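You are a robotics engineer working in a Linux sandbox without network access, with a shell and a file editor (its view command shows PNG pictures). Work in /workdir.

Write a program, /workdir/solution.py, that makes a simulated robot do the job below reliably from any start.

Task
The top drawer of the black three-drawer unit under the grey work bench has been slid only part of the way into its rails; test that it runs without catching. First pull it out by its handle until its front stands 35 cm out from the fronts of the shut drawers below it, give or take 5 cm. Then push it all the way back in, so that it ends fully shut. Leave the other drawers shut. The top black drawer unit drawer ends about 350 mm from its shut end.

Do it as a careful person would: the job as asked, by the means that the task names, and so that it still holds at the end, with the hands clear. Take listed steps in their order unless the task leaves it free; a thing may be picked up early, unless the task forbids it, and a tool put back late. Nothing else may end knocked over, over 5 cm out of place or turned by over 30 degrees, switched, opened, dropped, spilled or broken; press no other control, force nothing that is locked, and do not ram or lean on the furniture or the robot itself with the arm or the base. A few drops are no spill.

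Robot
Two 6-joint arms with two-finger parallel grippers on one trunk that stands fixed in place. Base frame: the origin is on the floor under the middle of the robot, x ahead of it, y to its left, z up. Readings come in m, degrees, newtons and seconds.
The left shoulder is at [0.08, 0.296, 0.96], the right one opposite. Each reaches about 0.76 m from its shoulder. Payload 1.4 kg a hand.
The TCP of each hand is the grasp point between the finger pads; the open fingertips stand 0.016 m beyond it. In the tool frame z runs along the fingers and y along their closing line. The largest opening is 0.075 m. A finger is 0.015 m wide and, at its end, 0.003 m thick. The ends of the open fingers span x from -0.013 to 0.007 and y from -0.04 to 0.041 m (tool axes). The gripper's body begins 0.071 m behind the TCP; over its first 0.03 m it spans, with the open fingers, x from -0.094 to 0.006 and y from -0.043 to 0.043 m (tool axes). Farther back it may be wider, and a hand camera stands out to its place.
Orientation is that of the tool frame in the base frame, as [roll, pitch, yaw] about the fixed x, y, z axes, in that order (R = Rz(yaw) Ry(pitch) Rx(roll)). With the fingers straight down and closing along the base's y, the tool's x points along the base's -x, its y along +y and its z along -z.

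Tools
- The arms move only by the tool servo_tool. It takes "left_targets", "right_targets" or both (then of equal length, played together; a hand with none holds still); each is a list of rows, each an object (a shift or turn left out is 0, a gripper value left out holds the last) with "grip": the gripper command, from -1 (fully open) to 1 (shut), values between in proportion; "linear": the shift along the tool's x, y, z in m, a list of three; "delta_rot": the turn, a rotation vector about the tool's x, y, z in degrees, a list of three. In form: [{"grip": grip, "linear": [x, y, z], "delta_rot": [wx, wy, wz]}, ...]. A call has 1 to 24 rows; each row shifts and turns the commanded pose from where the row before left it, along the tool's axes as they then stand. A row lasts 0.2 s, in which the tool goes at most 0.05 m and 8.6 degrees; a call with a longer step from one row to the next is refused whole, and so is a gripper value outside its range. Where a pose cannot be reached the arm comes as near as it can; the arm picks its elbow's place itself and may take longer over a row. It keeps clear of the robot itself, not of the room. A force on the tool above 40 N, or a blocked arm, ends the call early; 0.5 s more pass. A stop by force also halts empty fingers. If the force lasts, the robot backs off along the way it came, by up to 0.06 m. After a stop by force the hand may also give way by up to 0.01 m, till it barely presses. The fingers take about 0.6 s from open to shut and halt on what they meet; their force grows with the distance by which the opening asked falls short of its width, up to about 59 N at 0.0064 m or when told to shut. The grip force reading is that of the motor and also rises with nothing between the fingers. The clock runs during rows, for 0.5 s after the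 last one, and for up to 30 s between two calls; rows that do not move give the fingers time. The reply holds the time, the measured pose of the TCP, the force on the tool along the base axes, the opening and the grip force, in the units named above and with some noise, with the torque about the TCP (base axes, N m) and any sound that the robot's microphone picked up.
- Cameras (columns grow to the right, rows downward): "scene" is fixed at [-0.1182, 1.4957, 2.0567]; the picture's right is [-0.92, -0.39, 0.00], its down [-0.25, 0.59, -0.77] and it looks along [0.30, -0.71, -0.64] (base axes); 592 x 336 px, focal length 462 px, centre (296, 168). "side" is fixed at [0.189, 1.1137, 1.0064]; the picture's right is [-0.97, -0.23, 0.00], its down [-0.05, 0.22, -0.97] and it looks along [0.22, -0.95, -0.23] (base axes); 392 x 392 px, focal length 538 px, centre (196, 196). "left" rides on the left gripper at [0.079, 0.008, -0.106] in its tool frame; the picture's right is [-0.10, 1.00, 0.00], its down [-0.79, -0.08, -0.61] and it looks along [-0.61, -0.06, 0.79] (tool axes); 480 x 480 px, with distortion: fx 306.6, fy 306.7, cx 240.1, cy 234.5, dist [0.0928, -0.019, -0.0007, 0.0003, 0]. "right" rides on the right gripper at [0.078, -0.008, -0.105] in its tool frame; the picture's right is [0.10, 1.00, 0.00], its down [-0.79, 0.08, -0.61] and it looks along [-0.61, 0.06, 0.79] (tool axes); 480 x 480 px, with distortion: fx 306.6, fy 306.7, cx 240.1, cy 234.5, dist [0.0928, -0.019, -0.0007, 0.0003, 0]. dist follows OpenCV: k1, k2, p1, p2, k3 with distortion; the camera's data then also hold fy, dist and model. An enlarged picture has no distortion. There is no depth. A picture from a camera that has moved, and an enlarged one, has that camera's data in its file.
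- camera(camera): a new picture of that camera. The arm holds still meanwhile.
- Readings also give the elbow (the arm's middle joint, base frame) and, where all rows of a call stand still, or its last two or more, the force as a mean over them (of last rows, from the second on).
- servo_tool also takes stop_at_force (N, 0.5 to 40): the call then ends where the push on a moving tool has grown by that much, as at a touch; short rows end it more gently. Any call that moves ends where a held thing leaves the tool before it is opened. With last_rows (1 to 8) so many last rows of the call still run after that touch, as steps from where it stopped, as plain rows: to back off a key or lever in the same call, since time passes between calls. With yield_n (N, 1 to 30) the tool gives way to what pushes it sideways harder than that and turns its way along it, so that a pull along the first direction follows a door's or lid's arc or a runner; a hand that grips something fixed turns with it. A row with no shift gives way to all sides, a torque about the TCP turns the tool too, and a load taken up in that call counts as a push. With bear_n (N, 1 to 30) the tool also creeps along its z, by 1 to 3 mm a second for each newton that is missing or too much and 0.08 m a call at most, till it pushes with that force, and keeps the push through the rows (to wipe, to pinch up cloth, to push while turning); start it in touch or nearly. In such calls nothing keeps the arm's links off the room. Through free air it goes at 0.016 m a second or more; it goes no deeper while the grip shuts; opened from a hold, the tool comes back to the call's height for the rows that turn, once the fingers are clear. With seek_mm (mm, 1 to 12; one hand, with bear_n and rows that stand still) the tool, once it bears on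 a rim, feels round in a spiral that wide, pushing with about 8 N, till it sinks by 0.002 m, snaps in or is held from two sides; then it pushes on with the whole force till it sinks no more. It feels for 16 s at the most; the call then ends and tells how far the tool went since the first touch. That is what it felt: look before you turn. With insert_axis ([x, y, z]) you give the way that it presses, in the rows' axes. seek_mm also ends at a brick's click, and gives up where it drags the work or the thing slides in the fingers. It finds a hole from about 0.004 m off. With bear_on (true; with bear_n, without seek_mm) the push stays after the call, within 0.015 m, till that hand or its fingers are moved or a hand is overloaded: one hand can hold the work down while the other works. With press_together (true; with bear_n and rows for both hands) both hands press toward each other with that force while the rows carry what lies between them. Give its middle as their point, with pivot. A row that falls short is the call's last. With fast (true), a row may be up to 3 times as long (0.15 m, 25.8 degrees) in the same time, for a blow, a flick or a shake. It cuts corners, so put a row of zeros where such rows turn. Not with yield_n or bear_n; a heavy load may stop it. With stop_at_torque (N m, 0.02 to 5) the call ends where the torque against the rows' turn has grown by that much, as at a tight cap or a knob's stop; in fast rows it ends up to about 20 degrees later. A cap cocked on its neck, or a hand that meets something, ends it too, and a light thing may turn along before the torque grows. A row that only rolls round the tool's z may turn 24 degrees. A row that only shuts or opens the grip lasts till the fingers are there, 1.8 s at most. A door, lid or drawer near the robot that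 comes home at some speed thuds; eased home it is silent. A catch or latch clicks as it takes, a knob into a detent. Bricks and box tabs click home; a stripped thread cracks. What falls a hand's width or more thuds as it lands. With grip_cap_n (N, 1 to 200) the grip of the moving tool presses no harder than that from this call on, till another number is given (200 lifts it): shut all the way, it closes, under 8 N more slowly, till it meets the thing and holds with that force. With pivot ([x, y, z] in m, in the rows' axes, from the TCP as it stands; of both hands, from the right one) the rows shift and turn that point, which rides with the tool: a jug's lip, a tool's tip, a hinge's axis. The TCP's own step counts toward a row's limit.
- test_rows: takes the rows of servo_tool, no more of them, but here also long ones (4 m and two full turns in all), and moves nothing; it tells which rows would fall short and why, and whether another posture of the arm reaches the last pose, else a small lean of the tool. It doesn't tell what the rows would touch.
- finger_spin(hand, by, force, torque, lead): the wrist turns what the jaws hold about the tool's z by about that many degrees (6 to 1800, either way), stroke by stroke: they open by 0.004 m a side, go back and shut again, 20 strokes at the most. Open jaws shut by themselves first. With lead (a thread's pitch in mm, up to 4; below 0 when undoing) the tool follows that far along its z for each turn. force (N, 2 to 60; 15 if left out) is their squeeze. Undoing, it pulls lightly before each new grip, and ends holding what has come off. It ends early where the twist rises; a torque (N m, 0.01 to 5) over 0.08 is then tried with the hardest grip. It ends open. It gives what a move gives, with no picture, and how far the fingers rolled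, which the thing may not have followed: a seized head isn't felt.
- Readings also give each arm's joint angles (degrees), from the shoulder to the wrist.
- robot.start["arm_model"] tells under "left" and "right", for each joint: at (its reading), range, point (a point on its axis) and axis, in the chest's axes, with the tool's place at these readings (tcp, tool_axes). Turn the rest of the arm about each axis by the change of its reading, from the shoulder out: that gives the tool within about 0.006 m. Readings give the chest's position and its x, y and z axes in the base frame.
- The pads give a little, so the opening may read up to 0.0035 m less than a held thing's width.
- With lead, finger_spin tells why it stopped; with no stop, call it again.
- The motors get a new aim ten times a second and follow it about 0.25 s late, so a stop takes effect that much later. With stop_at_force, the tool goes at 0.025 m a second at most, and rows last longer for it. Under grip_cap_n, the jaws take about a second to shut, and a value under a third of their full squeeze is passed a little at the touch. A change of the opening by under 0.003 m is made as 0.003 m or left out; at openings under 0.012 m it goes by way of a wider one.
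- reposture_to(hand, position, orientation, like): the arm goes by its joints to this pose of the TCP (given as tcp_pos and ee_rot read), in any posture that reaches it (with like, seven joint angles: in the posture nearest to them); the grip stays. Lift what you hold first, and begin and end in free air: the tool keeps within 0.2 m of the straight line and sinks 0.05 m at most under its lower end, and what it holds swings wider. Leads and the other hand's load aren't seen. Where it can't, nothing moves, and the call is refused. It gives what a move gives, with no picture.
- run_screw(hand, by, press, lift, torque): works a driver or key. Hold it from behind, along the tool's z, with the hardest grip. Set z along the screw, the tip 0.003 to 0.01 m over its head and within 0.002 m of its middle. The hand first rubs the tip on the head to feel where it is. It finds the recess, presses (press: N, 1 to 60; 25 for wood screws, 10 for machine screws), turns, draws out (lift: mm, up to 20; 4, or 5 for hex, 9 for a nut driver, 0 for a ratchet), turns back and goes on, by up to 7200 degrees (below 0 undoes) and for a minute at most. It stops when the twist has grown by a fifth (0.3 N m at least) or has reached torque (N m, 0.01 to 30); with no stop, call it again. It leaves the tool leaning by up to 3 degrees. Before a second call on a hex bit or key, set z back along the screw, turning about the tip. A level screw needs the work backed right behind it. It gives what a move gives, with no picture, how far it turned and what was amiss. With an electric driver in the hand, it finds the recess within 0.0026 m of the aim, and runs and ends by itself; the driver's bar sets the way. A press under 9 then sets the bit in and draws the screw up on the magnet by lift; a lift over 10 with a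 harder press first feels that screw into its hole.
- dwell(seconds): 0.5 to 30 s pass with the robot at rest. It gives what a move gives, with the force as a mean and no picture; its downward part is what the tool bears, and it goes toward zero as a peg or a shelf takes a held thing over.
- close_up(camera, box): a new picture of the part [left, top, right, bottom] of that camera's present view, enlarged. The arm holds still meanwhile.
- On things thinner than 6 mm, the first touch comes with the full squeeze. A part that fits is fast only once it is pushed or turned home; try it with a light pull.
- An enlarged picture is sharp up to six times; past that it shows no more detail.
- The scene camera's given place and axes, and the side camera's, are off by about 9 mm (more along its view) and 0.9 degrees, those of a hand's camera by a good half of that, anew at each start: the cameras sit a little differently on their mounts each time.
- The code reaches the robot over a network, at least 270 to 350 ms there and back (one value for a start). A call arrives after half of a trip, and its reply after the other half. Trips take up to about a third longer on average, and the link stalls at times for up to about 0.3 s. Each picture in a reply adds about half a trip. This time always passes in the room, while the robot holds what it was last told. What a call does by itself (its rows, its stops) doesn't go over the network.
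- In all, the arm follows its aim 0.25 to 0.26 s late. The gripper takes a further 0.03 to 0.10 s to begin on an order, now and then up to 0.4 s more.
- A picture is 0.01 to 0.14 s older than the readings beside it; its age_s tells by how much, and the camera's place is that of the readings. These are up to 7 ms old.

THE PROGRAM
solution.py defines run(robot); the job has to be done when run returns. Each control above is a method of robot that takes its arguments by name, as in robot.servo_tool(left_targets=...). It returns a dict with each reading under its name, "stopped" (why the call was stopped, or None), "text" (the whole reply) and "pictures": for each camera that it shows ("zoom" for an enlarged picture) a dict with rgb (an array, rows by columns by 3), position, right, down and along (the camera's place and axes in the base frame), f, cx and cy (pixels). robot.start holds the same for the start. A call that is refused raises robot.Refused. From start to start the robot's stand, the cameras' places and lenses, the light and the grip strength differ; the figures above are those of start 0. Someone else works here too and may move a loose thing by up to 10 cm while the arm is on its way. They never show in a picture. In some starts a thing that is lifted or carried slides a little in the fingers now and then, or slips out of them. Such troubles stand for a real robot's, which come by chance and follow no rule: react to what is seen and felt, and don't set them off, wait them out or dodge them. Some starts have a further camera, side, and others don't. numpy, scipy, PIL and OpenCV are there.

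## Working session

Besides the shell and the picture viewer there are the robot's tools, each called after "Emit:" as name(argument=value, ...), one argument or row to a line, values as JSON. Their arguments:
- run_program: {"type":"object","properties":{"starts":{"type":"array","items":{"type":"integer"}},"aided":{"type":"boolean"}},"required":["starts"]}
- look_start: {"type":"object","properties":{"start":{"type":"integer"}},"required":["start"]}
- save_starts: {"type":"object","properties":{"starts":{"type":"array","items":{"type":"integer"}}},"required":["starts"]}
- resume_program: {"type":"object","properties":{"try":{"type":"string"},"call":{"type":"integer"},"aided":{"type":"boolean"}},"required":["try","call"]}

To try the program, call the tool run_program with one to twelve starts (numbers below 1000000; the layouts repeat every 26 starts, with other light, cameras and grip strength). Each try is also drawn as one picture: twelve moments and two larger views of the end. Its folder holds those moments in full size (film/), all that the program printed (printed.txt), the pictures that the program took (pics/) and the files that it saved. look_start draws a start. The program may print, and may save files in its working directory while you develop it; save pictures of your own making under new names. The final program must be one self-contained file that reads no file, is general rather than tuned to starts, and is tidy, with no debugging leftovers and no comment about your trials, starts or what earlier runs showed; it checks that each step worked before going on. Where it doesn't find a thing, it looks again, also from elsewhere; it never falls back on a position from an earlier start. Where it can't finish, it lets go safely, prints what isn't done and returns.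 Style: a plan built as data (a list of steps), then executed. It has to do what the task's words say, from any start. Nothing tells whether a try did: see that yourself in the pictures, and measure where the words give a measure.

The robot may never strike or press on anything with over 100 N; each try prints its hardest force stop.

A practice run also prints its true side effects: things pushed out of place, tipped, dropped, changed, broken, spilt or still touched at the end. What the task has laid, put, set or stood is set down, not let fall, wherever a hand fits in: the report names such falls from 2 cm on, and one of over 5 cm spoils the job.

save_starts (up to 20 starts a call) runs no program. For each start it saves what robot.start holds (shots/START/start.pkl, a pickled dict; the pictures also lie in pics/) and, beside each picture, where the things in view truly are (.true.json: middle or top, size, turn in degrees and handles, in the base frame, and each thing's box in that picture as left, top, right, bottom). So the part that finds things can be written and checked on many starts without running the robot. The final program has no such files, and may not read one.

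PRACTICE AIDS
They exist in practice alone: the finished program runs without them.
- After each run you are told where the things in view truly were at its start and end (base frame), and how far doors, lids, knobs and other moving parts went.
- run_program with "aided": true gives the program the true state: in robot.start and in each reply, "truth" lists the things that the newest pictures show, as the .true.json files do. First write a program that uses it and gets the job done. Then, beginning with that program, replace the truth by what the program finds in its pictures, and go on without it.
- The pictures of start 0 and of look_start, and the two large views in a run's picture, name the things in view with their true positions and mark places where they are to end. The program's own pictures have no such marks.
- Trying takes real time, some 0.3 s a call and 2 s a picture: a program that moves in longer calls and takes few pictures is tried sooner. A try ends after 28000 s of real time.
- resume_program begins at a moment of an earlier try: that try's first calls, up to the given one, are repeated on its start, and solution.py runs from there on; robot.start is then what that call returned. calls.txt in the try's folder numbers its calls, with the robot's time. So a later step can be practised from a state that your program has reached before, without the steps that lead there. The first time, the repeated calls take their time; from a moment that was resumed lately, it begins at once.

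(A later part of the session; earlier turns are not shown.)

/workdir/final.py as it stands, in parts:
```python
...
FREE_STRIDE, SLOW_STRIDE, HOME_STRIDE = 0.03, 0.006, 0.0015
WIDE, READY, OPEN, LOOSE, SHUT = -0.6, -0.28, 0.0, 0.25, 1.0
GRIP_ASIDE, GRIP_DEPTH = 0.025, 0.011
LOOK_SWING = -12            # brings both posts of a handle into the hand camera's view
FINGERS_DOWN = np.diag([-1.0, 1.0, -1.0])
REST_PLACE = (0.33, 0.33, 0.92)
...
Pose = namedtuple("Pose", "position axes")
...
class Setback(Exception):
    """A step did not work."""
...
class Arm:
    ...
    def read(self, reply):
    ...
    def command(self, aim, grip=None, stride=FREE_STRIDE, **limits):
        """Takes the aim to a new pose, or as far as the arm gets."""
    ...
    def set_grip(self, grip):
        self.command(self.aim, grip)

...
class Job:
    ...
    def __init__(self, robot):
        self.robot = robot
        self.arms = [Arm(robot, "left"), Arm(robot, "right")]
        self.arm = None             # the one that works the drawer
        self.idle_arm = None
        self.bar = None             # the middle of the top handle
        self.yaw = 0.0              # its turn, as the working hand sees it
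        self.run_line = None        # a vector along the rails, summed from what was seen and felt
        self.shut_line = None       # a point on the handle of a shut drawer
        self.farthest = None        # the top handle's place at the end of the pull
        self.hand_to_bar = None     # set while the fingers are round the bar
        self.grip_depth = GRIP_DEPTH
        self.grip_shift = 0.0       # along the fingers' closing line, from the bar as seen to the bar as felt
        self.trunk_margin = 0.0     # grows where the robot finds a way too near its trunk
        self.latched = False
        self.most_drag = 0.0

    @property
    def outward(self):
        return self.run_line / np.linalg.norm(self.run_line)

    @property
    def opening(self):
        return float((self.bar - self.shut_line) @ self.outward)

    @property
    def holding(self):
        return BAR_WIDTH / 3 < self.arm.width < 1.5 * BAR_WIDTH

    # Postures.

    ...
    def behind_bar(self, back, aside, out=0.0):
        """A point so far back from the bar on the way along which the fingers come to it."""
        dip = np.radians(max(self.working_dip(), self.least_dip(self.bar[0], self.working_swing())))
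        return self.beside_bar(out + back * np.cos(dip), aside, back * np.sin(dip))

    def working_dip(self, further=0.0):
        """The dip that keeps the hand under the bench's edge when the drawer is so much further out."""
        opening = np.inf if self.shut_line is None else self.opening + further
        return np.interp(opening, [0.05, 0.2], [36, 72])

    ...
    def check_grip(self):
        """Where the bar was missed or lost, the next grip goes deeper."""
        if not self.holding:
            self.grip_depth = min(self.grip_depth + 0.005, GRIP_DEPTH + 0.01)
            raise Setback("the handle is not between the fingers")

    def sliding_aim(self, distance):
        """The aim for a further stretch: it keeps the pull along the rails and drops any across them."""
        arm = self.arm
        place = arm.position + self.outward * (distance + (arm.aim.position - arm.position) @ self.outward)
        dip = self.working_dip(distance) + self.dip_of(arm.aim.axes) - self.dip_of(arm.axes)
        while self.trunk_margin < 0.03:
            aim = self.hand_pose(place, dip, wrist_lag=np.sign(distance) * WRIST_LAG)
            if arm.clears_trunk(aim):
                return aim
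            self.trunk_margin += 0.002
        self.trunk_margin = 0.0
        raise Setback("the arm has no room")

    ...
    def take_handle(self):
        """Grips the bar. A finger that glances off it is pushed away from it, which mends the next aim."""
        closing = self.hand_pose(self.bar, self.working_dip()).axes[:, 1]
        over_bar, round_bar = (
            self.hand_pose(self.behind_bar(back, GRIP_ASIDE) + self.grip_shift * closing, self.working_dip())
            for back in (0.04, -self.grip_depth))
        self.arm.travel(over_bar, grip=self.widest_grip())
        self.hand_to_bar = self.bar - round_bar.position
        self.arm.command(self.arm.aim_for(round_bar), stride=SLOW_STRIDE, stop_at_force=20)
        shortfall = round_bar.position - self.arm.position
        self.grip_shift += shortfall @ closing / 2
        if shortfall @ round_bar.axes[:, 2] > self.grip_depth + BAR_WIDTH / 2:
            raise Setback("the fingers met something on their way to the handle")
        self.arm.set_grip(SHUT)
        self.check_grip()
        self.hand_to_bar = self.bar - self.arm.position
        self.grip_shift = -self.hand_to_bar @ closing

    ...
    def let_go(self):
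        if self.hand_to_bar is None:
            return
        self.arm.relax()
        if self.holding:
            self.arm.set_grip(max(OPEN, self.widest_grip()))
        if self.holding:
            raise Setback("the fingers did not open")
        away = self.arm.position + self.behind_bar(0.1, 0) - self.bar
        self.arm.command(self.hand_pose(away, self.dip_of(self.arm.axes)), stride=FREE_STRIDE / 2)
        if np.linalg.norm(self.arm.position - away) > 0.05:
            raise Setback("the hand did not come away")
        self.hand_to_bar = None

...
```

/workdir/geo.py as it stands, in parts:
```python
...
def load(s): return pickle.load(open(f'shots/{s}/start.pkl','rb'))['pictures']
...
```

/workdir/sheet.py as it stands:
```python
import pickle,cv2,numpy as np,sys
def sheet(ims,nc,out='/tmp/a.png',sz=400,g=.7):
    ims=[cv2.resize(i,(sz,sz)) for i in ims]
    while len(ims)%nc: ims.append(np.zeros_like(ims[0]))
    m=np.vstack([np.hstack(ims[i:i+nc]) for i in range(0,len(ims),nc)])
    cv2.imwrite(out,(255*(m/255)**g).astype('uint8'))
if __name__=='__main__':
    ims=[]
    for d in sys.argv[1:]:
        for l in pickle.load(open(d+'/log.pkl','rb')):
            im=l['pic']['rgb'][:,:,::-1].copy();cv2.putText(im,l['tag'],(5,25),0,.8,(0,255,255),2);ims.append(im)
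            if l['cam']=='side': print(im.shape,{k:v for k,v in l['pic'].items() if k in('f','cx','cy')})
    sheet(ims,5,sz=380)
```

```bash
cd /workdir && python3 - <<'E'
import pickle,glob,cv2
from sheet import sheet
ims=[]
L=pickle.load(open(f'runs/020_start1009/log.pkl','rb'))
for l in L:
    if l['tag'] in('zout','out','zhome','home'):
        im=l['pic']['rgb'][:,:,::-1].copy();cv2.putText(im,f"{l['tag']}",(5,25),0,.8,(0,255,255),2);ims.append(im)
sheet(ims[::2]+ims[1::2],3,sz=560,g=.55)
E
```

```text
(no output)
```

View /tmp/a.png

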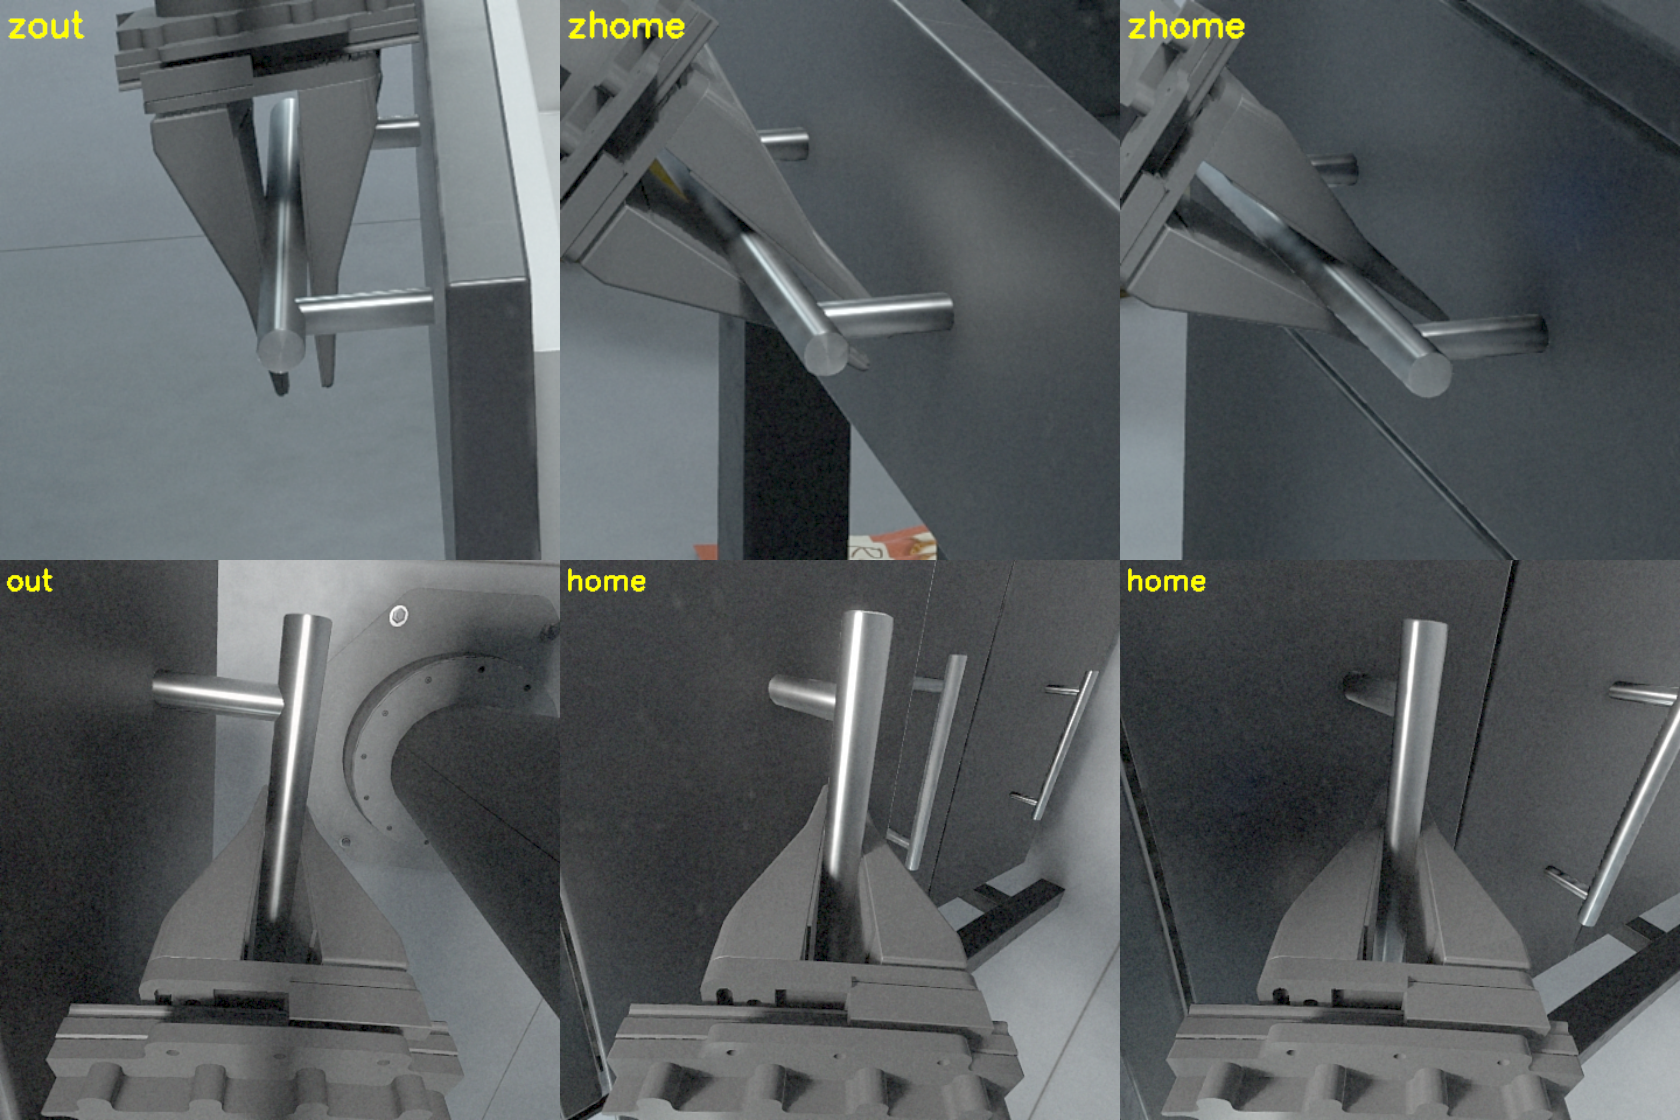

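```bash
cd /workdir && cp final.py final_v4.py && python3 - <<'E'
s=open('final.py').read()
def rep(a,b):
    global s
    assert s.count(a)==1,(s.count(a),a)
    s=s.replace(a,b)
rep('''    def sliding_aim(self, distance):''','''    def seat_grip(self):
        """Shuts the fingers, and draws them back while they shut too far: the bar then lies behind their pads."""
        self.arm.set_grip(SHUT)
        for _ in range(3):
            if not self.holding or self.arm.width > PADDED_WIDTH:
                break
            self.arm.command(self.arm.pose, grip=LOOSE)
            self.arm.command(Pose(self.drawn_back(0.014), self.arm.aim.axes), stride=SLOW_STRIDE)
            self.arm.set_grip(SHUT)
        self.check_grip()

    def sliding_aim(self, distance):''')
rep('''            raise Setback("the fingers met something on their way to the handle")
        self.arm.set_grip(SHUT)
        self.check_grip()
''','''            raise Setback("the fingers met something on their way to the handle")
        self.seat_grip()
''')
rep('''    def working_dip(self''','''    def drawn_back(self, distance):
        """The hand's place once it has gone so far back on that way."""
        return self.arm.position + self.behind_bar(distance, 0) - self.bar

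    def working_dip(self''')
rep("away = self.arm.position + self.behind_bar(0.1, 0) - self.bar","away = self.drawn_back(0.1)")
rep("GRIP_ASIDE, GRIP_DEPTH = 0.025, 0.011\n","GRIP_ASIDE, GRIP_DEPTH = 0.025, 0.011\nPADDED_WIDTH = 0.0105       # the least that the opening reads with the bar between the pads\n")
open('final.py','w').write(s)
E
cat final.py dbg.txt snaps.txt > solution.py
```

```text
(no output)
```

Emit:
run_program(
  starts=[1009,114,115,200,201,202,203,204,205,206,207,208],
)

```text
start 1009: the program ran to its end; ended at 107 s after 79 calls; force stops 0; side effects: none; picture: runs/021_start1009/film.png
truly, at the start (base frame, m): top black drawer unit drawer middle [0.614, -0.03, 0.571], slid to 0.2 (shut 0.0, open 0.485); masking tape middle [0.578, -0.08, 0.565], turned -90.0 degrees
truly, at the end (base frame, m): top black drawer unit drawer middle [0.814, -0.03, 0.571], slid to 0.0 (shut 0.0, open 0.485)
truly, parts that move: top black drawer unit drawer slides from 0 (shut) to 485 (open) mm: 200 at the start, -0 to 341.2 on the way, 0 at the end; middle black drawer unit drawer slides from 0 (shut) to 485 (open) mm: 0 at the start, 0 to 0 on the way, 0 at the end
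The top drawer stands 17.7 cm out.
Pulled out to 31.7 cm.
The top handle is in line with the lower ones to 5 mm.
The drawer ran 35.3 cm to its stop; it took about 7 N at most.
Done: the top drawer ran out and back in, and is shut.

start 114: the program ran to its end; ended at 101 s after 71 calls; force stops 0; side effects: none; picture: runs/021_start114/film.png
truly, at the start (base frame, m): top black drawer unit drawer middle [0.614, -0.03, 0.571], slid to 0.2 (shut 0.0, open 0.485); masking tape middle [0.578, -0.08, 0.565], turned -90.0 degrees
truly, at the end (base frame, m): top black drawer unit drawer middle [0.814, -0.03, 0.571], slid to 0.0001 (shut 0.0, open 0.485)
truly, parts that move: top black drawer unit drawer slides from 0 (shut) to 485 (open) mm: 200 at the start, -0 to 346.6 on the way, 0.1 at the end; middle black drawer unit drawer slides from 0 (shut) to 485 (open) mm: 0 at the start, 0 to 0 on the way, 0 at the end
The top drawer stands 19.6 cm out.
Pulled out to 34.5 cm.
The top handle is in line with the lower ones to 5 mm.
The drawer ran 35.5 cm to its stop; it took about 9 N at most.
Done: the top drawer ran out and back in, and is shut.

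start 115: the program ran to its end; ended at 98 s after 73 calls; force stops 0; side effects: none; picture: runs/021_start115/film.png
truly, at the start (base frame, m): top black drawer unit drawer middle [0.614, -0.03, 0.571], slid to 0.2 (shut 0.0, open 0.485); masking tape middle [0.578, -0.08, 0.565], turned -90.0 degrees
truly, at the end (base frame, m): top black drawer unit drawer middle [0.814, -0.03, 0.571], slid to 0.0 (shut 0.0, open 0.485)
truly, parts that move: top black drawer unit drawer slides from 0 (shut) to 485 (open) mm: 200 at the start, -0 to 343.2 on the way, 0 at the end; middle black drawer unit drawer slides from 0 (shut) to 485 (open) mm: 0 at the start, 0 to 0 on the way, 0 at the end
The top drawer stands 19.2 cm out.
Pulled out to 33.5 cm.
The top handle is in line with the lower ones to 6 mm.
The drawer ran 35.1 cm to its stop; it took about 8 N at most.
Done: the top drawer ran out and back in, and is shut.

start 200: the program ran to its end; ended at 95 s after 66 calls; force stops 0; side effects: none; picture: runs/021_start200/film.png
truly, at the start (base frame, m): top black drawer unit drawer middle [0.714, -0.03, 0.571], slid to 0.2 (shut 0.0, open 0.485); masking tape middle [0.678, -0.08, 0.565], turned -90.0 degrees
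truly, at the end (base frame, m): top black drawer unit drawer middle [0.914, -0.03, 0.571], slid to 0.0003 (shut 0.0, open 0.485)
truly, parts that move: top black drawer unit drawer slides from 0 (shut) to 485 (open) mm: 200 at the start, -0 to 348.6 on the way, 0.3 at the end; middle black drawer unit drawer slides from 0 (shut) to 485 (open) mm: 0 at the start, 0 to 0 on the way, 0 at the end
The top drawer stands 19.8 cm out.
Pulled out to 34.8 cm.
The top handle is in line with the lower ones to 6 mm.
The drawer ran 36.0 cm to its stop; it took about 9 N at most.
Done: the top drawer ran out and back in, and is shut.

start 201: the program ran to its end; ended at 94 s after 66 calls; force stops 0; side effects: none; picture: runs/021_start201/film.png
truly, at the start (base frame, m): top black drawer unit drawer middle [0.714, -0.03, 0.571], slid to 0.2 (shut 0.0, open 0.485); masking tape middle [0.678, -0.08, 0.565], turned -90.0 degrees
truly, at the end (base frame, m): top black drawer unit drawer middle [0.914, -0.03, 0.571], slid to 0.0001 (shut 0.0, open 0.485)
truly, parts that move: top black drawer unit drawer slides from 0 (shut) to 485 (open) mm: 200 at the start, -0 to 342.2 on the way, 0.1 at the end; middle black drawer unit drawer slides from 0 (shut) to 485 (open) mm: 0 at the start, 0 to 0 on the way, 0 at the end
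The top drawer stands 20.1 cm out.
Pulled out to 34.7 cm.
The top handle is in line with the lower ones to 1 mm.
The drawer ran 35.7 cm to its stop; it took about 8 N at most.
Done: the top drawer ran out and back in, and is shut.

start 202: the program ran to its end; ended at 100 s after 73 calls; force stops 0; side effects: none; picture: runs/021_start202/film.png
truly, at the start (base frame, m): top black drawer unit drawer middle [0.664, 0.02, 0.571], slid to 0.2 (shut 0.0, open 0.485); masking tape middle [0.628, -0.03, 0.565], turned -90.0 degrees
truly, at the end (base frame, m): top black drawer unit drawer middle [0.864, 0.02, 0.571], slid to 0.0001 (shut 0.0, open 0.485)
truly, parts that move: top black drawer unit drawer slides from 0 (shut) to 485 (open) mm: 200 at the start, -0 to 353.4 on the way, 0.1 at the end; middle black drawer unit drawer slides from 0 (shut) to 485 (open) mm: 0 at the start, 0 to 0 on the way, 0 at the end
The top drawer stands 19.5 cm out.
Pulled out to 34.8 cm.
The top handle is in line with the lower ones to 3 mm.
The drawer ran 36.5 cm to its stop; it took about 10 N at most.
Done: the top drawer ran out and back in, and is shut.

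start 203: the program ran to its end; ended at 105 s after 79 calls; force stops 0; side effects: none; picture: runs/021_start203/film.png
truly, at the start (base frame, m): top black drawer unit drawer middle [0.614, -0.03, 0.571], slid to 0.2 (shut 0.0, open 0.485); masking tape middle [0.578, -0.08, 0.565], turned -90.0 degrees
truly, at the end (base frame, m): top black drawer unit drawer middle [0.814, -0.03, 0.571], slid to -0.0 (shut 0.0, open 0.485)
truly, parts that move: top black drawer unit drawer slides from 0 (shut) to 485 (open) mm: 200 at the start, -0 to 342.6 on the way, -0 at the end; middle black drawer unit drawer slides from 0 (shut) to 485 (open) mm: 0 at the start, 0 to 0 on the way, 0 at the end
The top drawer stands 18.2 cm out.
Pulled out to 32.6 cm.
The top handle is in line with the lower ones to 4 mm.
The drawer ran 35.8 cm to its stop; it took about 7 N at most.
Done: the top drawer ran out and back in, and is shut.

start 204: the program ran to its end; ended at 104 s after 75 calls; force stops 0; side effects: none; picture: runs/021_start204/film.png
truly, at the start (base frame, m): top black drawer unit drawer middle [0.664, 0.02, 0.571], slid to 0.2 (shut 0.0, open 0.485); masking tape middle [0.628, -0.03, 0.565], turned -90.0 degrees
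truly, at the end (base frame, m): top black drawer unit drawer middle [0.864, 0.02, 0.571], slid to 0.0001 (shut 0.0, open 0.485)
truly, parts that move: top black drawer unit drawer slides from 0 (shut) to 485 (open) mm: 200 at the start, -0 to 359.5 on the way, 0.1 at the end; middle black drawer unit drawer slides from 0 (shut) to 485 (open) mm: 0 at the start, 0 to 0 on the way, 0 at the end
The top drawer stands 18.9 cm out.
Pulled out to 34.7 cm.
The top handle is in line with the lower ones to 2 mm.
The drawer ran 37.5 cm to its stop; it took about 10 N at most.
Done: the top drawer ran out and back in, and is shut.

start 205: the program ran to its end; ended at 87 s after 64 calls; force stops 1, the hardest at 40 N; side effects: none; picture: runs/021_start205/film.png
truly, at the start (base frame, m): top black drawer unit drawer middle [0.714, -0.03, 0.571], slid to 0.2 (shut 0.0, open 0.485); masking tape middle [0.678, -0.08, 0.565], turned -90.0 degrees
truly, at the end (base frame, m): top black drawer unit drawer middle [0.914, -0.03, 0.571], slid to 0.0001 (shut 0.0, open 0.485)
truly, parts that move: top black drawer unit drawer slides from 0 (shut) to 485 (open) mm: 200 at the start, -0 to 342.3 on the way, 0.1 at the end; middle black drawer unit drawer slides from 0 (shut) to 485 (open) mm: 0 at the start, 0 to 0 on the way, 0 at the end
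The top drawer stands 20.4 cm out.
Pulled out to 35.0 cm.
The top handle is in line with the lower ones to 3 mm.
The drawer ran 34.9 cm to its stop; it took about 10 N at most.
Done: the top drawer ran out and back in, and is shut.

start 206: the program ran to its end; ended at 97 s after 69 calls; force stops 0; side effects: none; picture: runs/021_start206/film.png
truly, at the start (base frame, m): top black drawer unit drawer middle [0.614, -0.03, 0.571], slid to 0.2 (shut 0.0, open 0.485); masking tape middle [0.578, -0.08, 0.565], turned -90.0 degrees
truly, at the end (base frame, m): top black drawer unit drawer middle [0.814, -0.03, 0.571], slid to 0.0003 (shut 0.0, open 0.485)
truly, parts that move: top black drawer unit drawer slides from 0 (shut) to 485 (open) mm: 200 at the start, -0 to 328.6 on the way, 0.3 at the end; middle black drawer unit drawer slides from 0 (shut) to 485 (open) mm: 0 at the start, 0 to 0 on the way, 0 at the end
The top drawer stands 19.7 cm out.
Pulled out to 33.1 cm.
The top handle is in line with the lower ones to 3 mm.
The drawer ran 34.2 cm to its stop; it took about 9 N at most.
Done: the top drawer ran out and back in, and is shut.

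start 207: the program ran to its end; ended at 95 s after 68 calls; force stops 0; side effects: none; picture: runs/021_start207/film.png
truly, at the start (base frame, m): top black drawer unit drawer middle [0.714, -0.03, 0.571], slid to 0.2 (shut 0.0, open 0.485); masking tape middle [0.678, -0.08, 0.565], turned -90.0 degrees
truly, at the end (base frame, m): top black drawer unit drawer middle [0.914, -0.03, 0.571], slid to 0.0004 (shut 0.0, open 0.485)
truly, parts that move: top black drawer unit drawer slides from 0 (shut) to 485 (open) mm: 200 at the start, -0 to 358 on the way, 0.4 at the end; middle black drawer unit drawer slides from 0 (shut) to 485 (open) mm: 0 at the start, 0 to 0 on the way, 0 at the end
The top drawer stands 19.1 cm out.
Pulled out to 35.0 cm.
The top handle is in line with the lower ones to 2 mm.
The drawer ran 37.3 cm to its stop; it took about 9 N at most.
Done: the top drawer ran out and back in, and is shut.

start 208: the program ran to its end; ended at 82 s after 60 calls; force stops 0; side effects: none; picture: runs/021_start208/film.png
truly, at the start (base frame, m): top black drawer unit drawer middle [0.714, 0.02, 0.571], slid to 0.2 (shut 0.0, open 0.485); masking tape middle [0.678, -0.03, 0.565], turned -90.0 degrees
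truly, at the end (base frame, m): top black drawer unit drawer middle [0.914, 0.02, 0.571], slid to 0.0001 (shut 0.0, open 0.485)
truly, parts that move: top black drawer unit drawer slides from 0 (shut) to 485 (open) mm: 200 at the start, -0 to 333.1 on the way, 0.1 at the end; middle black drawer unit drawer slides from 0 (shut) to 485 (open) mm: 0 at the start, 0 to 0 on the way, 0 at the end
The top drawer stands 21.4 cm out.
Pulled out to 35.1 cm.
The top handle is in line with the lower ones to 4 mm.
The drawer ran 34.1 cm to its stop; it took about 11 N at most.
Done: the top drawer ran out and back in, and is shut.
```

```bash
cd /workdir && python3 summ.py runs/021_*; for s in 1009 114 203 204; do sed -n '13,24p' runs/021_start$s/trace.txt | cut -c1-150; echo; done; grep -m1 hardest runs/021_start205/trace.txt; for d in runs/021_*; do grep slide $d/trace.txt | sed -n '1p;$p' | grep -o ' w [0-9.]*' | tr '\n' ' '; echo $d; done
python3 - <<'E'
import pickle,glob,cv2
from sheet import sheet
ims=[]
for d in sorted(glob.glob('runs/021_*')):
    for l in pickle.load(open(d+'/log.pkl','rb')):
        if l['tag']=='zhome':
            im=l['pic']['rgb'][:,:,::-1].copy();cv2.putText(im,d[14:],(5,25),0,.8,(0,255,255),2);ims.append(im)
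sheet(ims,4,sz=380,g=.55)
E
```

```text
 1009 r x0.376 y-0.058 z0.569 cen   6 w 0.009 0.0109 dip 90 Ffar  6 Fmax 17 drift [-7. 13.] elb 49.0 C .68 .67 .78 .71 .78 .55 .73 .7 # 0.01 -14 []
  114 r x0.371 y-0.061 z0.578 cen  -2 w 0.0103 0.0106 dip 90 Ffar  8 Fmax 14 drift [-4.  2.] elb 55.0 C .68 .71 .79 .75 .79 .6 .77 .72 # 0.004 -9 []
  115 r x0.373 y-0.065 z0.578 cen  -1 w 0.0102 0.0105 dip 89 Ffar  7 Fmax 16 drift [1. 0.] elb 51.0 C .66 .73 .8 .73 .78 .6 .76 .73 # 0.008 -12 []
  200 r x0.467 y-0.039 z0.582 cen   2 w 0.0114 0.011 dip 72 Ffar  6 Fmax 16 drift [0. 6.] elb 41.0 C .76 .77 .79 .73 .79 .57 .76 .72 # 0.0 30 []
  201 r x0.465 y-0.046 z0.578 cen   1 w 0.0107 0.0103 dip 72 Ffar  7 Fmax 18 drift [-1.  7.] elb 41.0 C .75 .78 .81 .75 .81 .58 .76 .71 # 0.0 30 []
  202 l x0.424 y0.038 z0.568 cen   1 w 0.0102 0.0105 dip 79 Ffar  5 Fmax 15 drift [1. 7.] elb 55.0 C .7 .76 .75 .74 .75 .62 .72 .67 # 0.0 13 []
  203 r x0.375 y-0.054 z0.572 cen   5 w 0.0095 0.0105 dip 91 Ffar  5 Fmax 12 drift [-8.  8.] elb 43.0 C .67 .68 .79 .71 .79 .58 .74 .72 # 0.01 -14 []
  204 l x0.417 y0.060 z0.567 cen   7 w 0.01 0.0105 dip 82 Ffar  5 Fmax 15 drift [4. 5.] elb 35.0 C .67 .76 .75 .74 .74 .6 .71 .7 # 0.0 2 []
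  205 r x0.460 y-0.037 z0.586 cen   6 w 0.0114 0.0114 dip 72 Ffar  4 Fmax 15 drift [-1.  6.] elb 49.0 C .76 .79 .75 .76 .8 .6 .77 .73 # 0.0 30 []
  206 r x0.362 y-0.047 z0.584 cen   2 w 0.011 0.0099 dip 87 Ffar 12 Fmax 14 drift [-1.  2.] elb 39.0 C .64 .69 .78 .68 .79 .58 .72 .66 # 0.006 -14 []
  207 r x0.461 y-0.053 z0.580 cen  10 w 0.011 0.0106 dip 73 Ffar  6 Fmax 19 drift [-6.  5.] elb 44.0 C .76 .77 .8 .73 .79 .54 .76 .73 # 0.0 26 []
  208 l x0.458 y0.039 z0.590 cen   2 w 0.0118 0.0114 dip 72 Ffar  7 Fmax 18 drift [2. 4.] elb 50.0 C .75 .76 .75 .72 .75 .59 .72 .69 # 0.0 30 []
attempt/take_handle 23.0 r [ 0.3698 -0.0585  0.5664] err [-1.  3.  3.] [0.4 0.4 0.2] dip 66 F [-2.2 -1.1  3.2] w 0.0484 [ 53  81   0  86   8 117 -40] 
_g/set_grip 24.4 r [ 0.3759 -0.0578  0.5693] err [5. 4. 6.] [ 0.2 -1.2 -0.2] dip 65 F [-1.5 -1.5  1.3] w 0.009 [ 53  81   0  86   8 118 -40] 
take_handle/seat_grip 25.9 r [ 0.3761 -0.0571  0.5694] err [0. 1. 0.] [-0.  -0.1  0. ] dip 64 F [-1.2 -1.7  1. ] w 0.0282 [ 53  81   0  86   8 118 -40
take_handle/seat_grip 27.4 r [ 0.369  -0.0601  0.5767] err [-1. -3. -6.] [-0.4  0.3  0.1] dip 65 F [ 2.2  2.  -4.4] w 0.0282 [ 53  79   0  88   8 118 
_g/set_grip 28.6 r [ 0.3704 -0.0606  0.5779] err [-0. -3. -4.] [-0.4 -0.2 -0.1] dip 64 F [ 2.4  1.1 -1.4] w 0.0105 [ 53  79   0  88   8 119 -40] 
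take_handle/seat_grip 30.1 r [ 0.3708 -0.0606  0.5781] err [0. 0. 0.] [-0.1  0.  -0.1] dip 64 F [-1.1 -1.4  2.6] w 0.0285 [ 53  79   0  88   8 119 -40
take_handle/seat_grip 31.6 r [ 0.3643 -0.0633  0.5865] err [-1. -3. -4.] [-0.4  0.3 -0.1] dip 65 F [ 1.5  1.4 -3.2] w 0.0285 [ 54  77   0  91   8 119 
_g/set_grip 33.0 r [ 0.3646 -0.0644  0.5871] err [-1. -4. -4.] [-0.5 -0.1 -0.2] dip 64 F [ 2.7  0.9 -0.7] w 0.0118 [ 54  76   0  91   8 119 -39] 
slide_to/slide 36.2 r [ 0.3331 -0.0655  0.5874] err [18.  0.  0.] [ 0.6 -4.1 -0.7] dip 68 F [5.9 1.7 0. ] w 0.0118 [ 56  74   0  96   7 116 -36] 
slide_to/slide 39.4 r [ 0.2868 -0.0663  0.5877] err [21.  1.  0.] [ 0.2 -5.1 -0.6] dip 71 F [ 6.4 -0.1 -0.2] w 0.0118 [ 61  72   0 101   9 113 -30] 
slide_to/slide 43.9 r [ 0.2421 -0.0667  0.589 ] err [27.  2.  1.] [ 0.2 -6.7 -0.5] dip 83 F [ 6.   0.6 -0.1] w 0.0118 [ 63  71   0 101  17 103 -29] 
slide_to/slide 46.3 r [ 0.2211 -0.0665  0.5905] err [27.  1.  2.] [ 0.2 -6.9 -0.8] dip 90 F [ 3.9 -4.6  0.9] w 0.0118 [ 64  71   0  99  22  97 -29] 

attempt/take_handle 22.5 r [ 0.3738 -0.0607  0.5797] err [-2.  2.  6.] [-0.6 -0.2  0. ] dip 71 F [-3.8 -1.8  3.7] w 0.0475 [ 50  76   0  89   9 110 -4
_g/set_grip 23.8 r [ 0.3714 -0.0608  0.5775] err [-4.  2.  4.] [ 0.3  0.9 -0.6] dip 72 F [-1.1  0.6  3.6] w 0.0103 [ 50  76   0  89  10 109 -42] 
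take_handle/seat_grip 25.4 r [ 0.3705 -0.0617  0.5774] err [-1. -1. -0.] [-0.1  0.1 -0. ] dip 72 F [ 0.  -0.4 -0.7] w 0.0284 [ 50  76   0  89  10 109 
take_handle/seat_grip 26.9 r [ 0.3663 -0.0644  0.5864] err [ 0. -3. -4.] [-0.4  0.3  0.2] dip 73 F [ 1.9  2.4 -3.7] w 0.0284 [ 50  74   0  92  10 109 
_g/set_grip 28.2 r [ 0.3668 -0.0654  0.5871] err [ 1. -4. -4.] [-0.5 -0.3  0. ] dip 72 F [ 1.3  0.8 -0.2] w 0.0114 [ 50  74   0  92   9 110 -41] 
slide_to/slide 31.4 r [ 0.3276 -0.0657  0.587 ] err [12. -1. -0.] [ 0.4 -2.1 -0.3] dip 70 F [ 5.4  0.7 -0.2] w 0.0114 [ 55  72   0 100   4 111 -36] 
slide_to/slide 34.6 r [ 0.2832 -0.0665  0.5874] err [17. -1.  0.] [ 0.2 -3.9 -0.2] dip 70 F [ 6.2 -0.8  0.5] w 0.0114 [ 61  70   0 106   2 112 -30] 
slide_to/slide 38.4 r [ 0.2417 -0.0675  0.5878] err [26. -1.  0.] [ 0.2 -6.4 -0.6] dip 82 F [ 6.   0.7 -0.1] w 0.0112 [ 62  69   0 106  10 101 -28] 
slide_to/slide 41.3 r [ 0.2167 -0.068   0.5873] err [25. -0. -0.] [ 0.2 -6.6 -0.7] dip 90 F [ 1.9 -7.   3.5] w 0.0112 [ 63  69   0 105  14  94 -28] 
pull_out/relax 43.2 r [ 0.2186 -0.068   0.5873] err [2. 0. 0.] [ 0.  -0.5 -0.1] dip 90 F [0.  0.3 0.1] w 0.0112 [ 63  69   0 105  14  95 -28] 
_g/set_grip 45.6 r [ 0.2184 -0.0681  0.5873] err [ 2. -0.  0.] [ 0.  -0.5 -0.1] dip 90 F [ 0.3  0.1 -0.9] w 0.0284 [ 63  69   0 105  14  95 -28] 
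_g/set_grip 49.9 r [ 0.2186 -0.0681  0.5873] err [ 2. -0.  0.] [ 0.  -0.5 -0.1] dip 90 F [1.6 0.3 0.4] w 0.0112 [ 63  69   0 105  14  95 -28] 

attempt/take_handle 21.7 r [ 0.3694 -0.0557  0.5694] err [1. 3. 2.] [0.7 0.  0.2] dip 67 F [-2.9 -3.3  5.6] w 0.0483 [ 53  80   0  85  10 116 -40] 
_g/set_grip 23.1 r [ 0.3746 -0.0543  0.5715] err [6. 5. 4.] [ 0.9 -1.6 -0.1] dip 66 F [-0.3  0.3  1.5] w 0.0095 [ 53  80   0  85   9 117 -40] 
take_handle/seat_grip 24.1 r [ 0.376  -0.0527  0.572 ] err [1. 2. 0.] [ 0.2 -0.2 -0.1] dip 66 F [-1.1  0.1  0.4] w 0.0286 [ 53  80   0  85   9 117 -40
take_handle/seat_grip 25.6 r [ 0.3712 -0.0557  0.5788] err [ 1. -3. -6.] [-0.3  0.2 -0. ] dip 66 F [ 2.2  2.1 -3.9] w 0.0286 [ 53  78   0  87   9 117 
_g/set_grip 26.8 r [ 0.37   -0.0572  0.579 ] err [-1. -4. -6.] [-0.4  0.3 -0.1] dip 66 F [ 2.5  1.2 -0.3] w 0.0105 [ 53  78   0  88   9 117 -40] 
take_handle/seat_grip 28.4 r [ 0.3702 -0.0578  0.5788] err [ 0. -1. -0.] [-0.1  0.1 -0.1] dip 66 F [-1.2 -1.5  1.4] w 0.0286 [ 53  78   0  88   9 117 
take_handle/seat_grip 29.9 r [ 0.366  -0.0613  0.5859] err [ 1. -3. -6.] [-0.5  0.4  0. ] dip 67 F [ 2.3  1.9 -4.2] w 0.0286 [ 53  77   0  90   9 117 
_g/set_grip 31.1 r [ 0.3657 -0.0623  0.5865] err [ 1. -4. -5.] [-0.5  0.3 -0.1] dip 66 F [ 2.1  2.  -0.2] w 0.0116 [ 53  76   0  90   9 117 -40] 
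slide_to/slide 34.3 r [ 0.3336 -0.0634  0.5865] err [19.  0.  0.] [ 0.3 -4.  -0.4] dip 68 F [6.  0.3 0. ] w 0.0116 [ 56  74   0  96   8 116 -36] 
slide_to/slide 37.5 r [ 0.2862 -0.0643  0.5871] err [21.  1.  1.] [ 0.3 -5.  -0.2] dip 71 F [ 5.9  0.1 -0.6] w 0.0116 [ 61  72   0 100   9 113 -30] 
slide_to/slide 41.9 r [ 0.2419 -0.0648  0.5875] err [27.  1.  0.] [ 0.3 -6.8 -0.5] dip 83 F [ 2.8 -2.6  1.2] w 0.0113 [ 64  72   0 100  18 103 -29] 
slide_to/slide 44.3 r [ 0.2201 -0.0648  0.5879] err [26.  1.  0.] [ 0.3 -6.4 -0.8] dip 91 F [ 3.9 -2.6 -0.5] w 0.0113 [ 64  72   0  98  22  96 -29] 

attempt/take_handle 21.6 l [0.4101 0.0616 0.5642] err [ 1. -2.  4.] [-0.2 -0.4  0. ] dip 69 F [-2.2  1.5  2.9] w 0.048 [ 44  77   0  92  -6 104 -45] 
_g/set_grip 23.0 l [0.4168 0.0596 0.5667] err [ 7. -4.  7.] [-0.5 -1.7  0.5] dip 67 F [-0.9  1.6  1.9] w 0.01 [ 44  77   0  92  -6 104 -45] 
take_handle/seat_grip 24.6 l [0.4169 0.0593 0.5666] err [ 0. -0. -0.] [-0.3 -0.   0. ] dip 67 F [ 1.   0.9 -0.5] w 0.028 [ 44  77   0  92  -6 104 -45]
take_handle/seat_grip 26.0 l [0.4112 0.0613 0.5743] err [-1.  2. -5.] [-0.   0.3 -0.1] dip 68 F [ 2.4 -1.5 -3.8] w 0.028 [ 44  75   0  94  -6 104 -45]
_g/set_grip 27.3 l [0.4125 0.0616 0.5751] err [ 1.  3. -5.] [ 0.2 -0.4 -0.1] dip 67 F [1.3 0.1 0.7] w 0.011 [ 44  75   0  94  -7 105 -45] 
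slide_to/slide 30.5 l [0.3796 0.0616 0.5749] err [18.  2. -0.] [ 0.1 -4.   0.3] dip 68 F [ 7.4  1.  -0.1] w 0.011 [ 47  73   0 100  -9 105 -42] 
slide_to/slide 33.6 l [0.332  0.0627 0.5749] err [20.  4.  0.] [ 0.7 -4.3  0.5] dip 72 F [5.2 1.3 0.3] w 0.011 [ 52  70   0 107  -9 104 -36] 
slide_to/slide 36.8 l [0.2788 0.0637 0.5752] err [17.  3.  0.] [ 0.7 -3.8  0.4] dip 72 F [ 6.4 -1.3 -1. ] w 0.011 [ 58  69   0 114 -13 105 -29] 
slide_to/slide 39.2 l [0.2569 0.0647 0.5759] err [26.  2.  1.] [ 1.  -6.4  0.4] dip 79 F [ 5.8 -0.5  0.5] w 0.011 [ 59  68   0 114  -8  99 -28] 
slide_to/slide 40.8 l [0.2493 0.0649 0.5763] err [27.  1.  0.] [ 0.9 -6.6  0.3] dip 82 F [ 5.1  0.3 -0.1] w 0.011 [ 59  67   0 115  -7  96 -28] 
pull_out/relax 42.6 l [0.2517 0.0643 0.5764] err [ 2. -1.  0.] [-0.2 -0.5  0.1] dip 81 F [0.3 1.9 0.7] w 0.011 [ 58  67   0 115  -8  97 -28] 
_g/set_grip 44.9 l [0.2504 0.0658 0.5764] err [1. 1. 0.] [ 0.2 -0.3  0.1] dip 81 F [-0.4  2.2  0.5] w 0.028 [ 59  67   0 115  -7  97 -28] 

push_shut/slide 73.8 r [ 0.6643 -0.0388  0.5916] err [-7.  1. -0.] [ 0.6  1.2 -0.5] dip 36 F [-4.8 -0.8  3.6] w 0.0114 [ 25 101   0  49 -29  81 -75] {'heard': 'click', 'stops so far': '1, the hardest at 40 N', 'stopped in row 7 (right hand)': 'the force on the tool passed its limit at 40 N (the readings are from after the stop); the commanded pose is now the measured one'}
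 w 0.0118  w 0.0109 runs/021_start1009
 w 0.0114  w 0.0106 runs/021_start114
 w 0.0112  w 0.0105 runs/021_start115
 w 0.0112  w 0.011 runs/021_start200
 w 0.0107  w 0.0103 runs/021_start201
 w 0.0111  w 0.0105 runs/021_start202
 w 0.0116  w 0.0108 runs/021_start203
 w 0.011  w 0.0105 runs/021_start204
 w 0.0114  w 0.0114 runs/021_start205
 w 0.011  w 0.0099 runs/021_start206
 w 0.011  w 0.0106 runs/021_start207
 w 0.0118  w 0.0114 runs/021_start208
```

View /tmp/a.png

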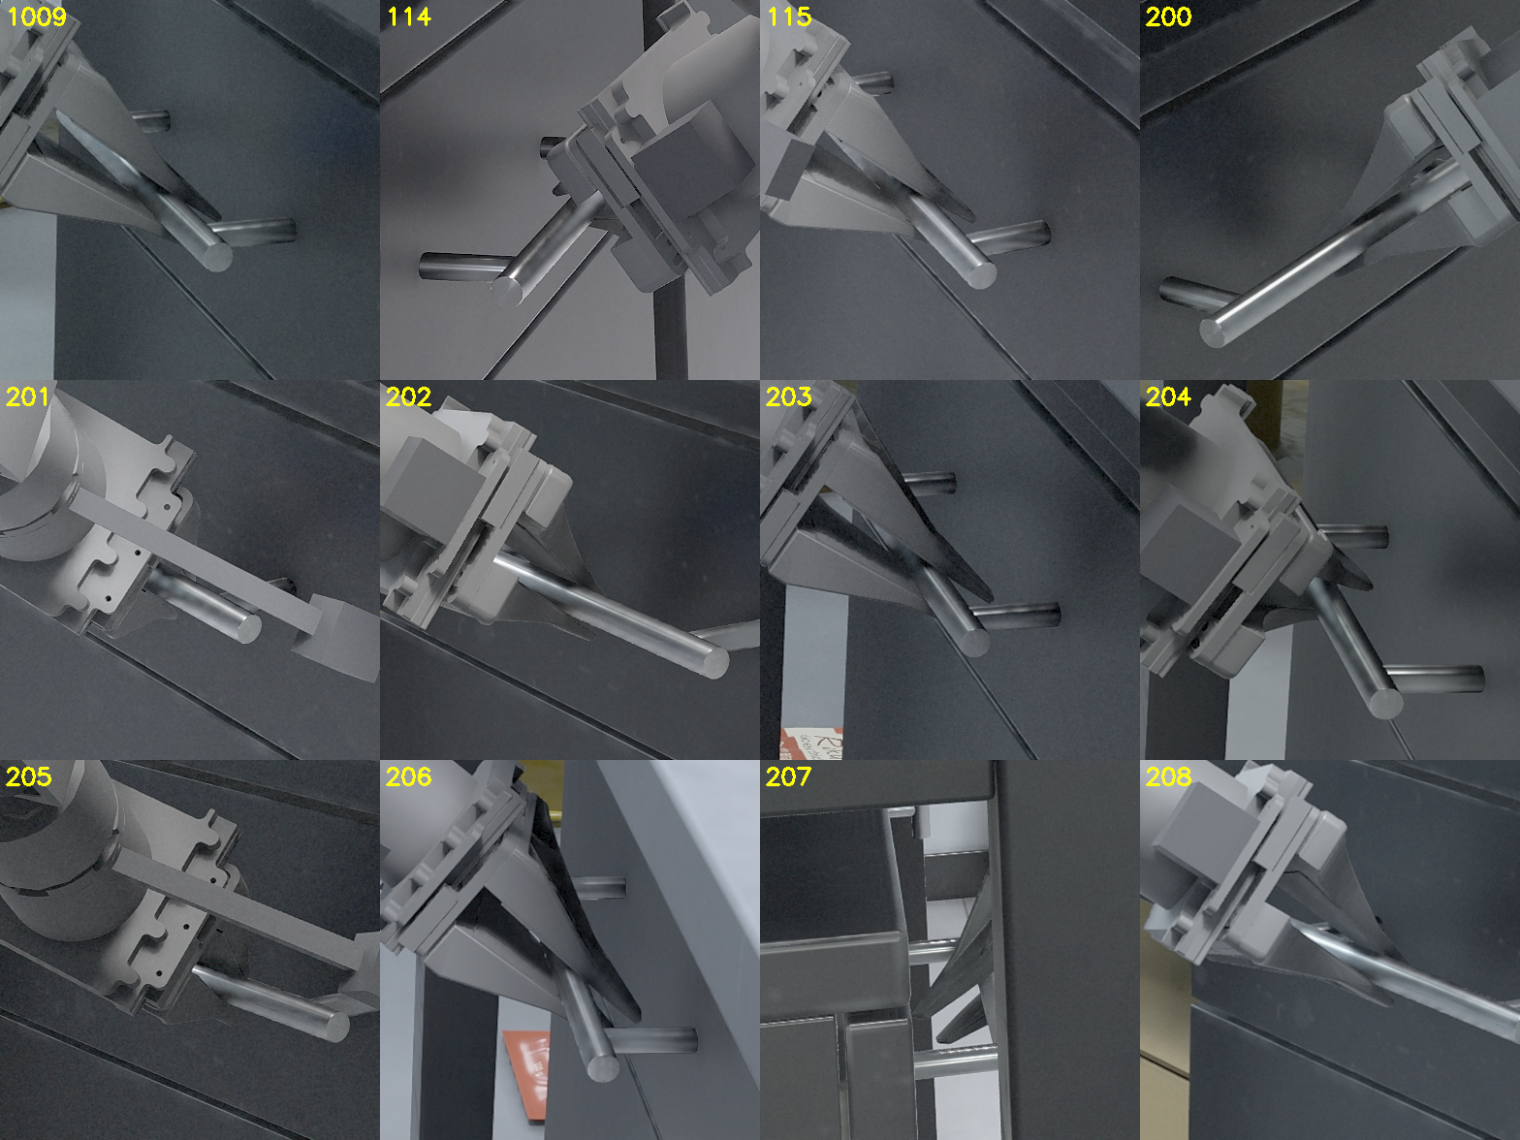

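```bash
cd /workdir && python3 - <<'E'
s=open('final.py').read()
def rep(a,b):
    global s
    assert s.count(a)==1,(s.count(a),a)
    s=s.replace(a,b)
rep("GRIP_ASIDE, GRIP_DEPTH = 0.025, 0.011\nPADDED_WIDTH = 0.0105 ","GRIP_ASIDE, GRIP_DEPTH = 0.025, 0.01\nPADDED_WIDTH = 0.0111 ")
rep("        self.grip_depth = GRIP_DEPTH\n","        self.misses = 0             # how often the bar was missed or lost\n")
rep('''    @property
    def holding(self):''','''    @property
    def grip_depth(self):
        return GRIP_DEPTH + 0.005 * min(self.misses, 2)

    @property
    def holding(self):''')
rep('''        """Where the bar was missed or lost, the next grip goes deeper."""\n''','')
rep("self.grip_depth = min(self.grip_depth + 0.005, GRIP_DEPTH + 0.01)","self.misses += 1")
rep('''        for _ in range(3):
            if not self.holding or self.arm.width > PADDED_WIDTH:''','''        for _ in range(2):
            if self.misses or not self.holding or self.arm.width >= PADDED_WIDTH:''')
open('final.py','w').write(s)
E
cp final.py solution.py; python3 -c "import solution"; awk 'length>120' solution.py; grep -nE "open\(|pickle|truth|imwrite|FAULT|_log" solution.py; python3 - <<'E'
import ast,re
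s=open('/workdir/solution.py').read()
for n in set(re.findall(r'\b[A-Z][A-Z_]{2,}\b',s))|set(re.findall(r'def (\w+)',s))|set(re.findall(r'self\.(\w+)',s)):
    if len(re.findall(r'\b'+n+r'\b',s))<2: print('once:',n)
E
```

```text
once: TCP
once: BORDER_REPLICATE
once: INTER_LINEAR
```

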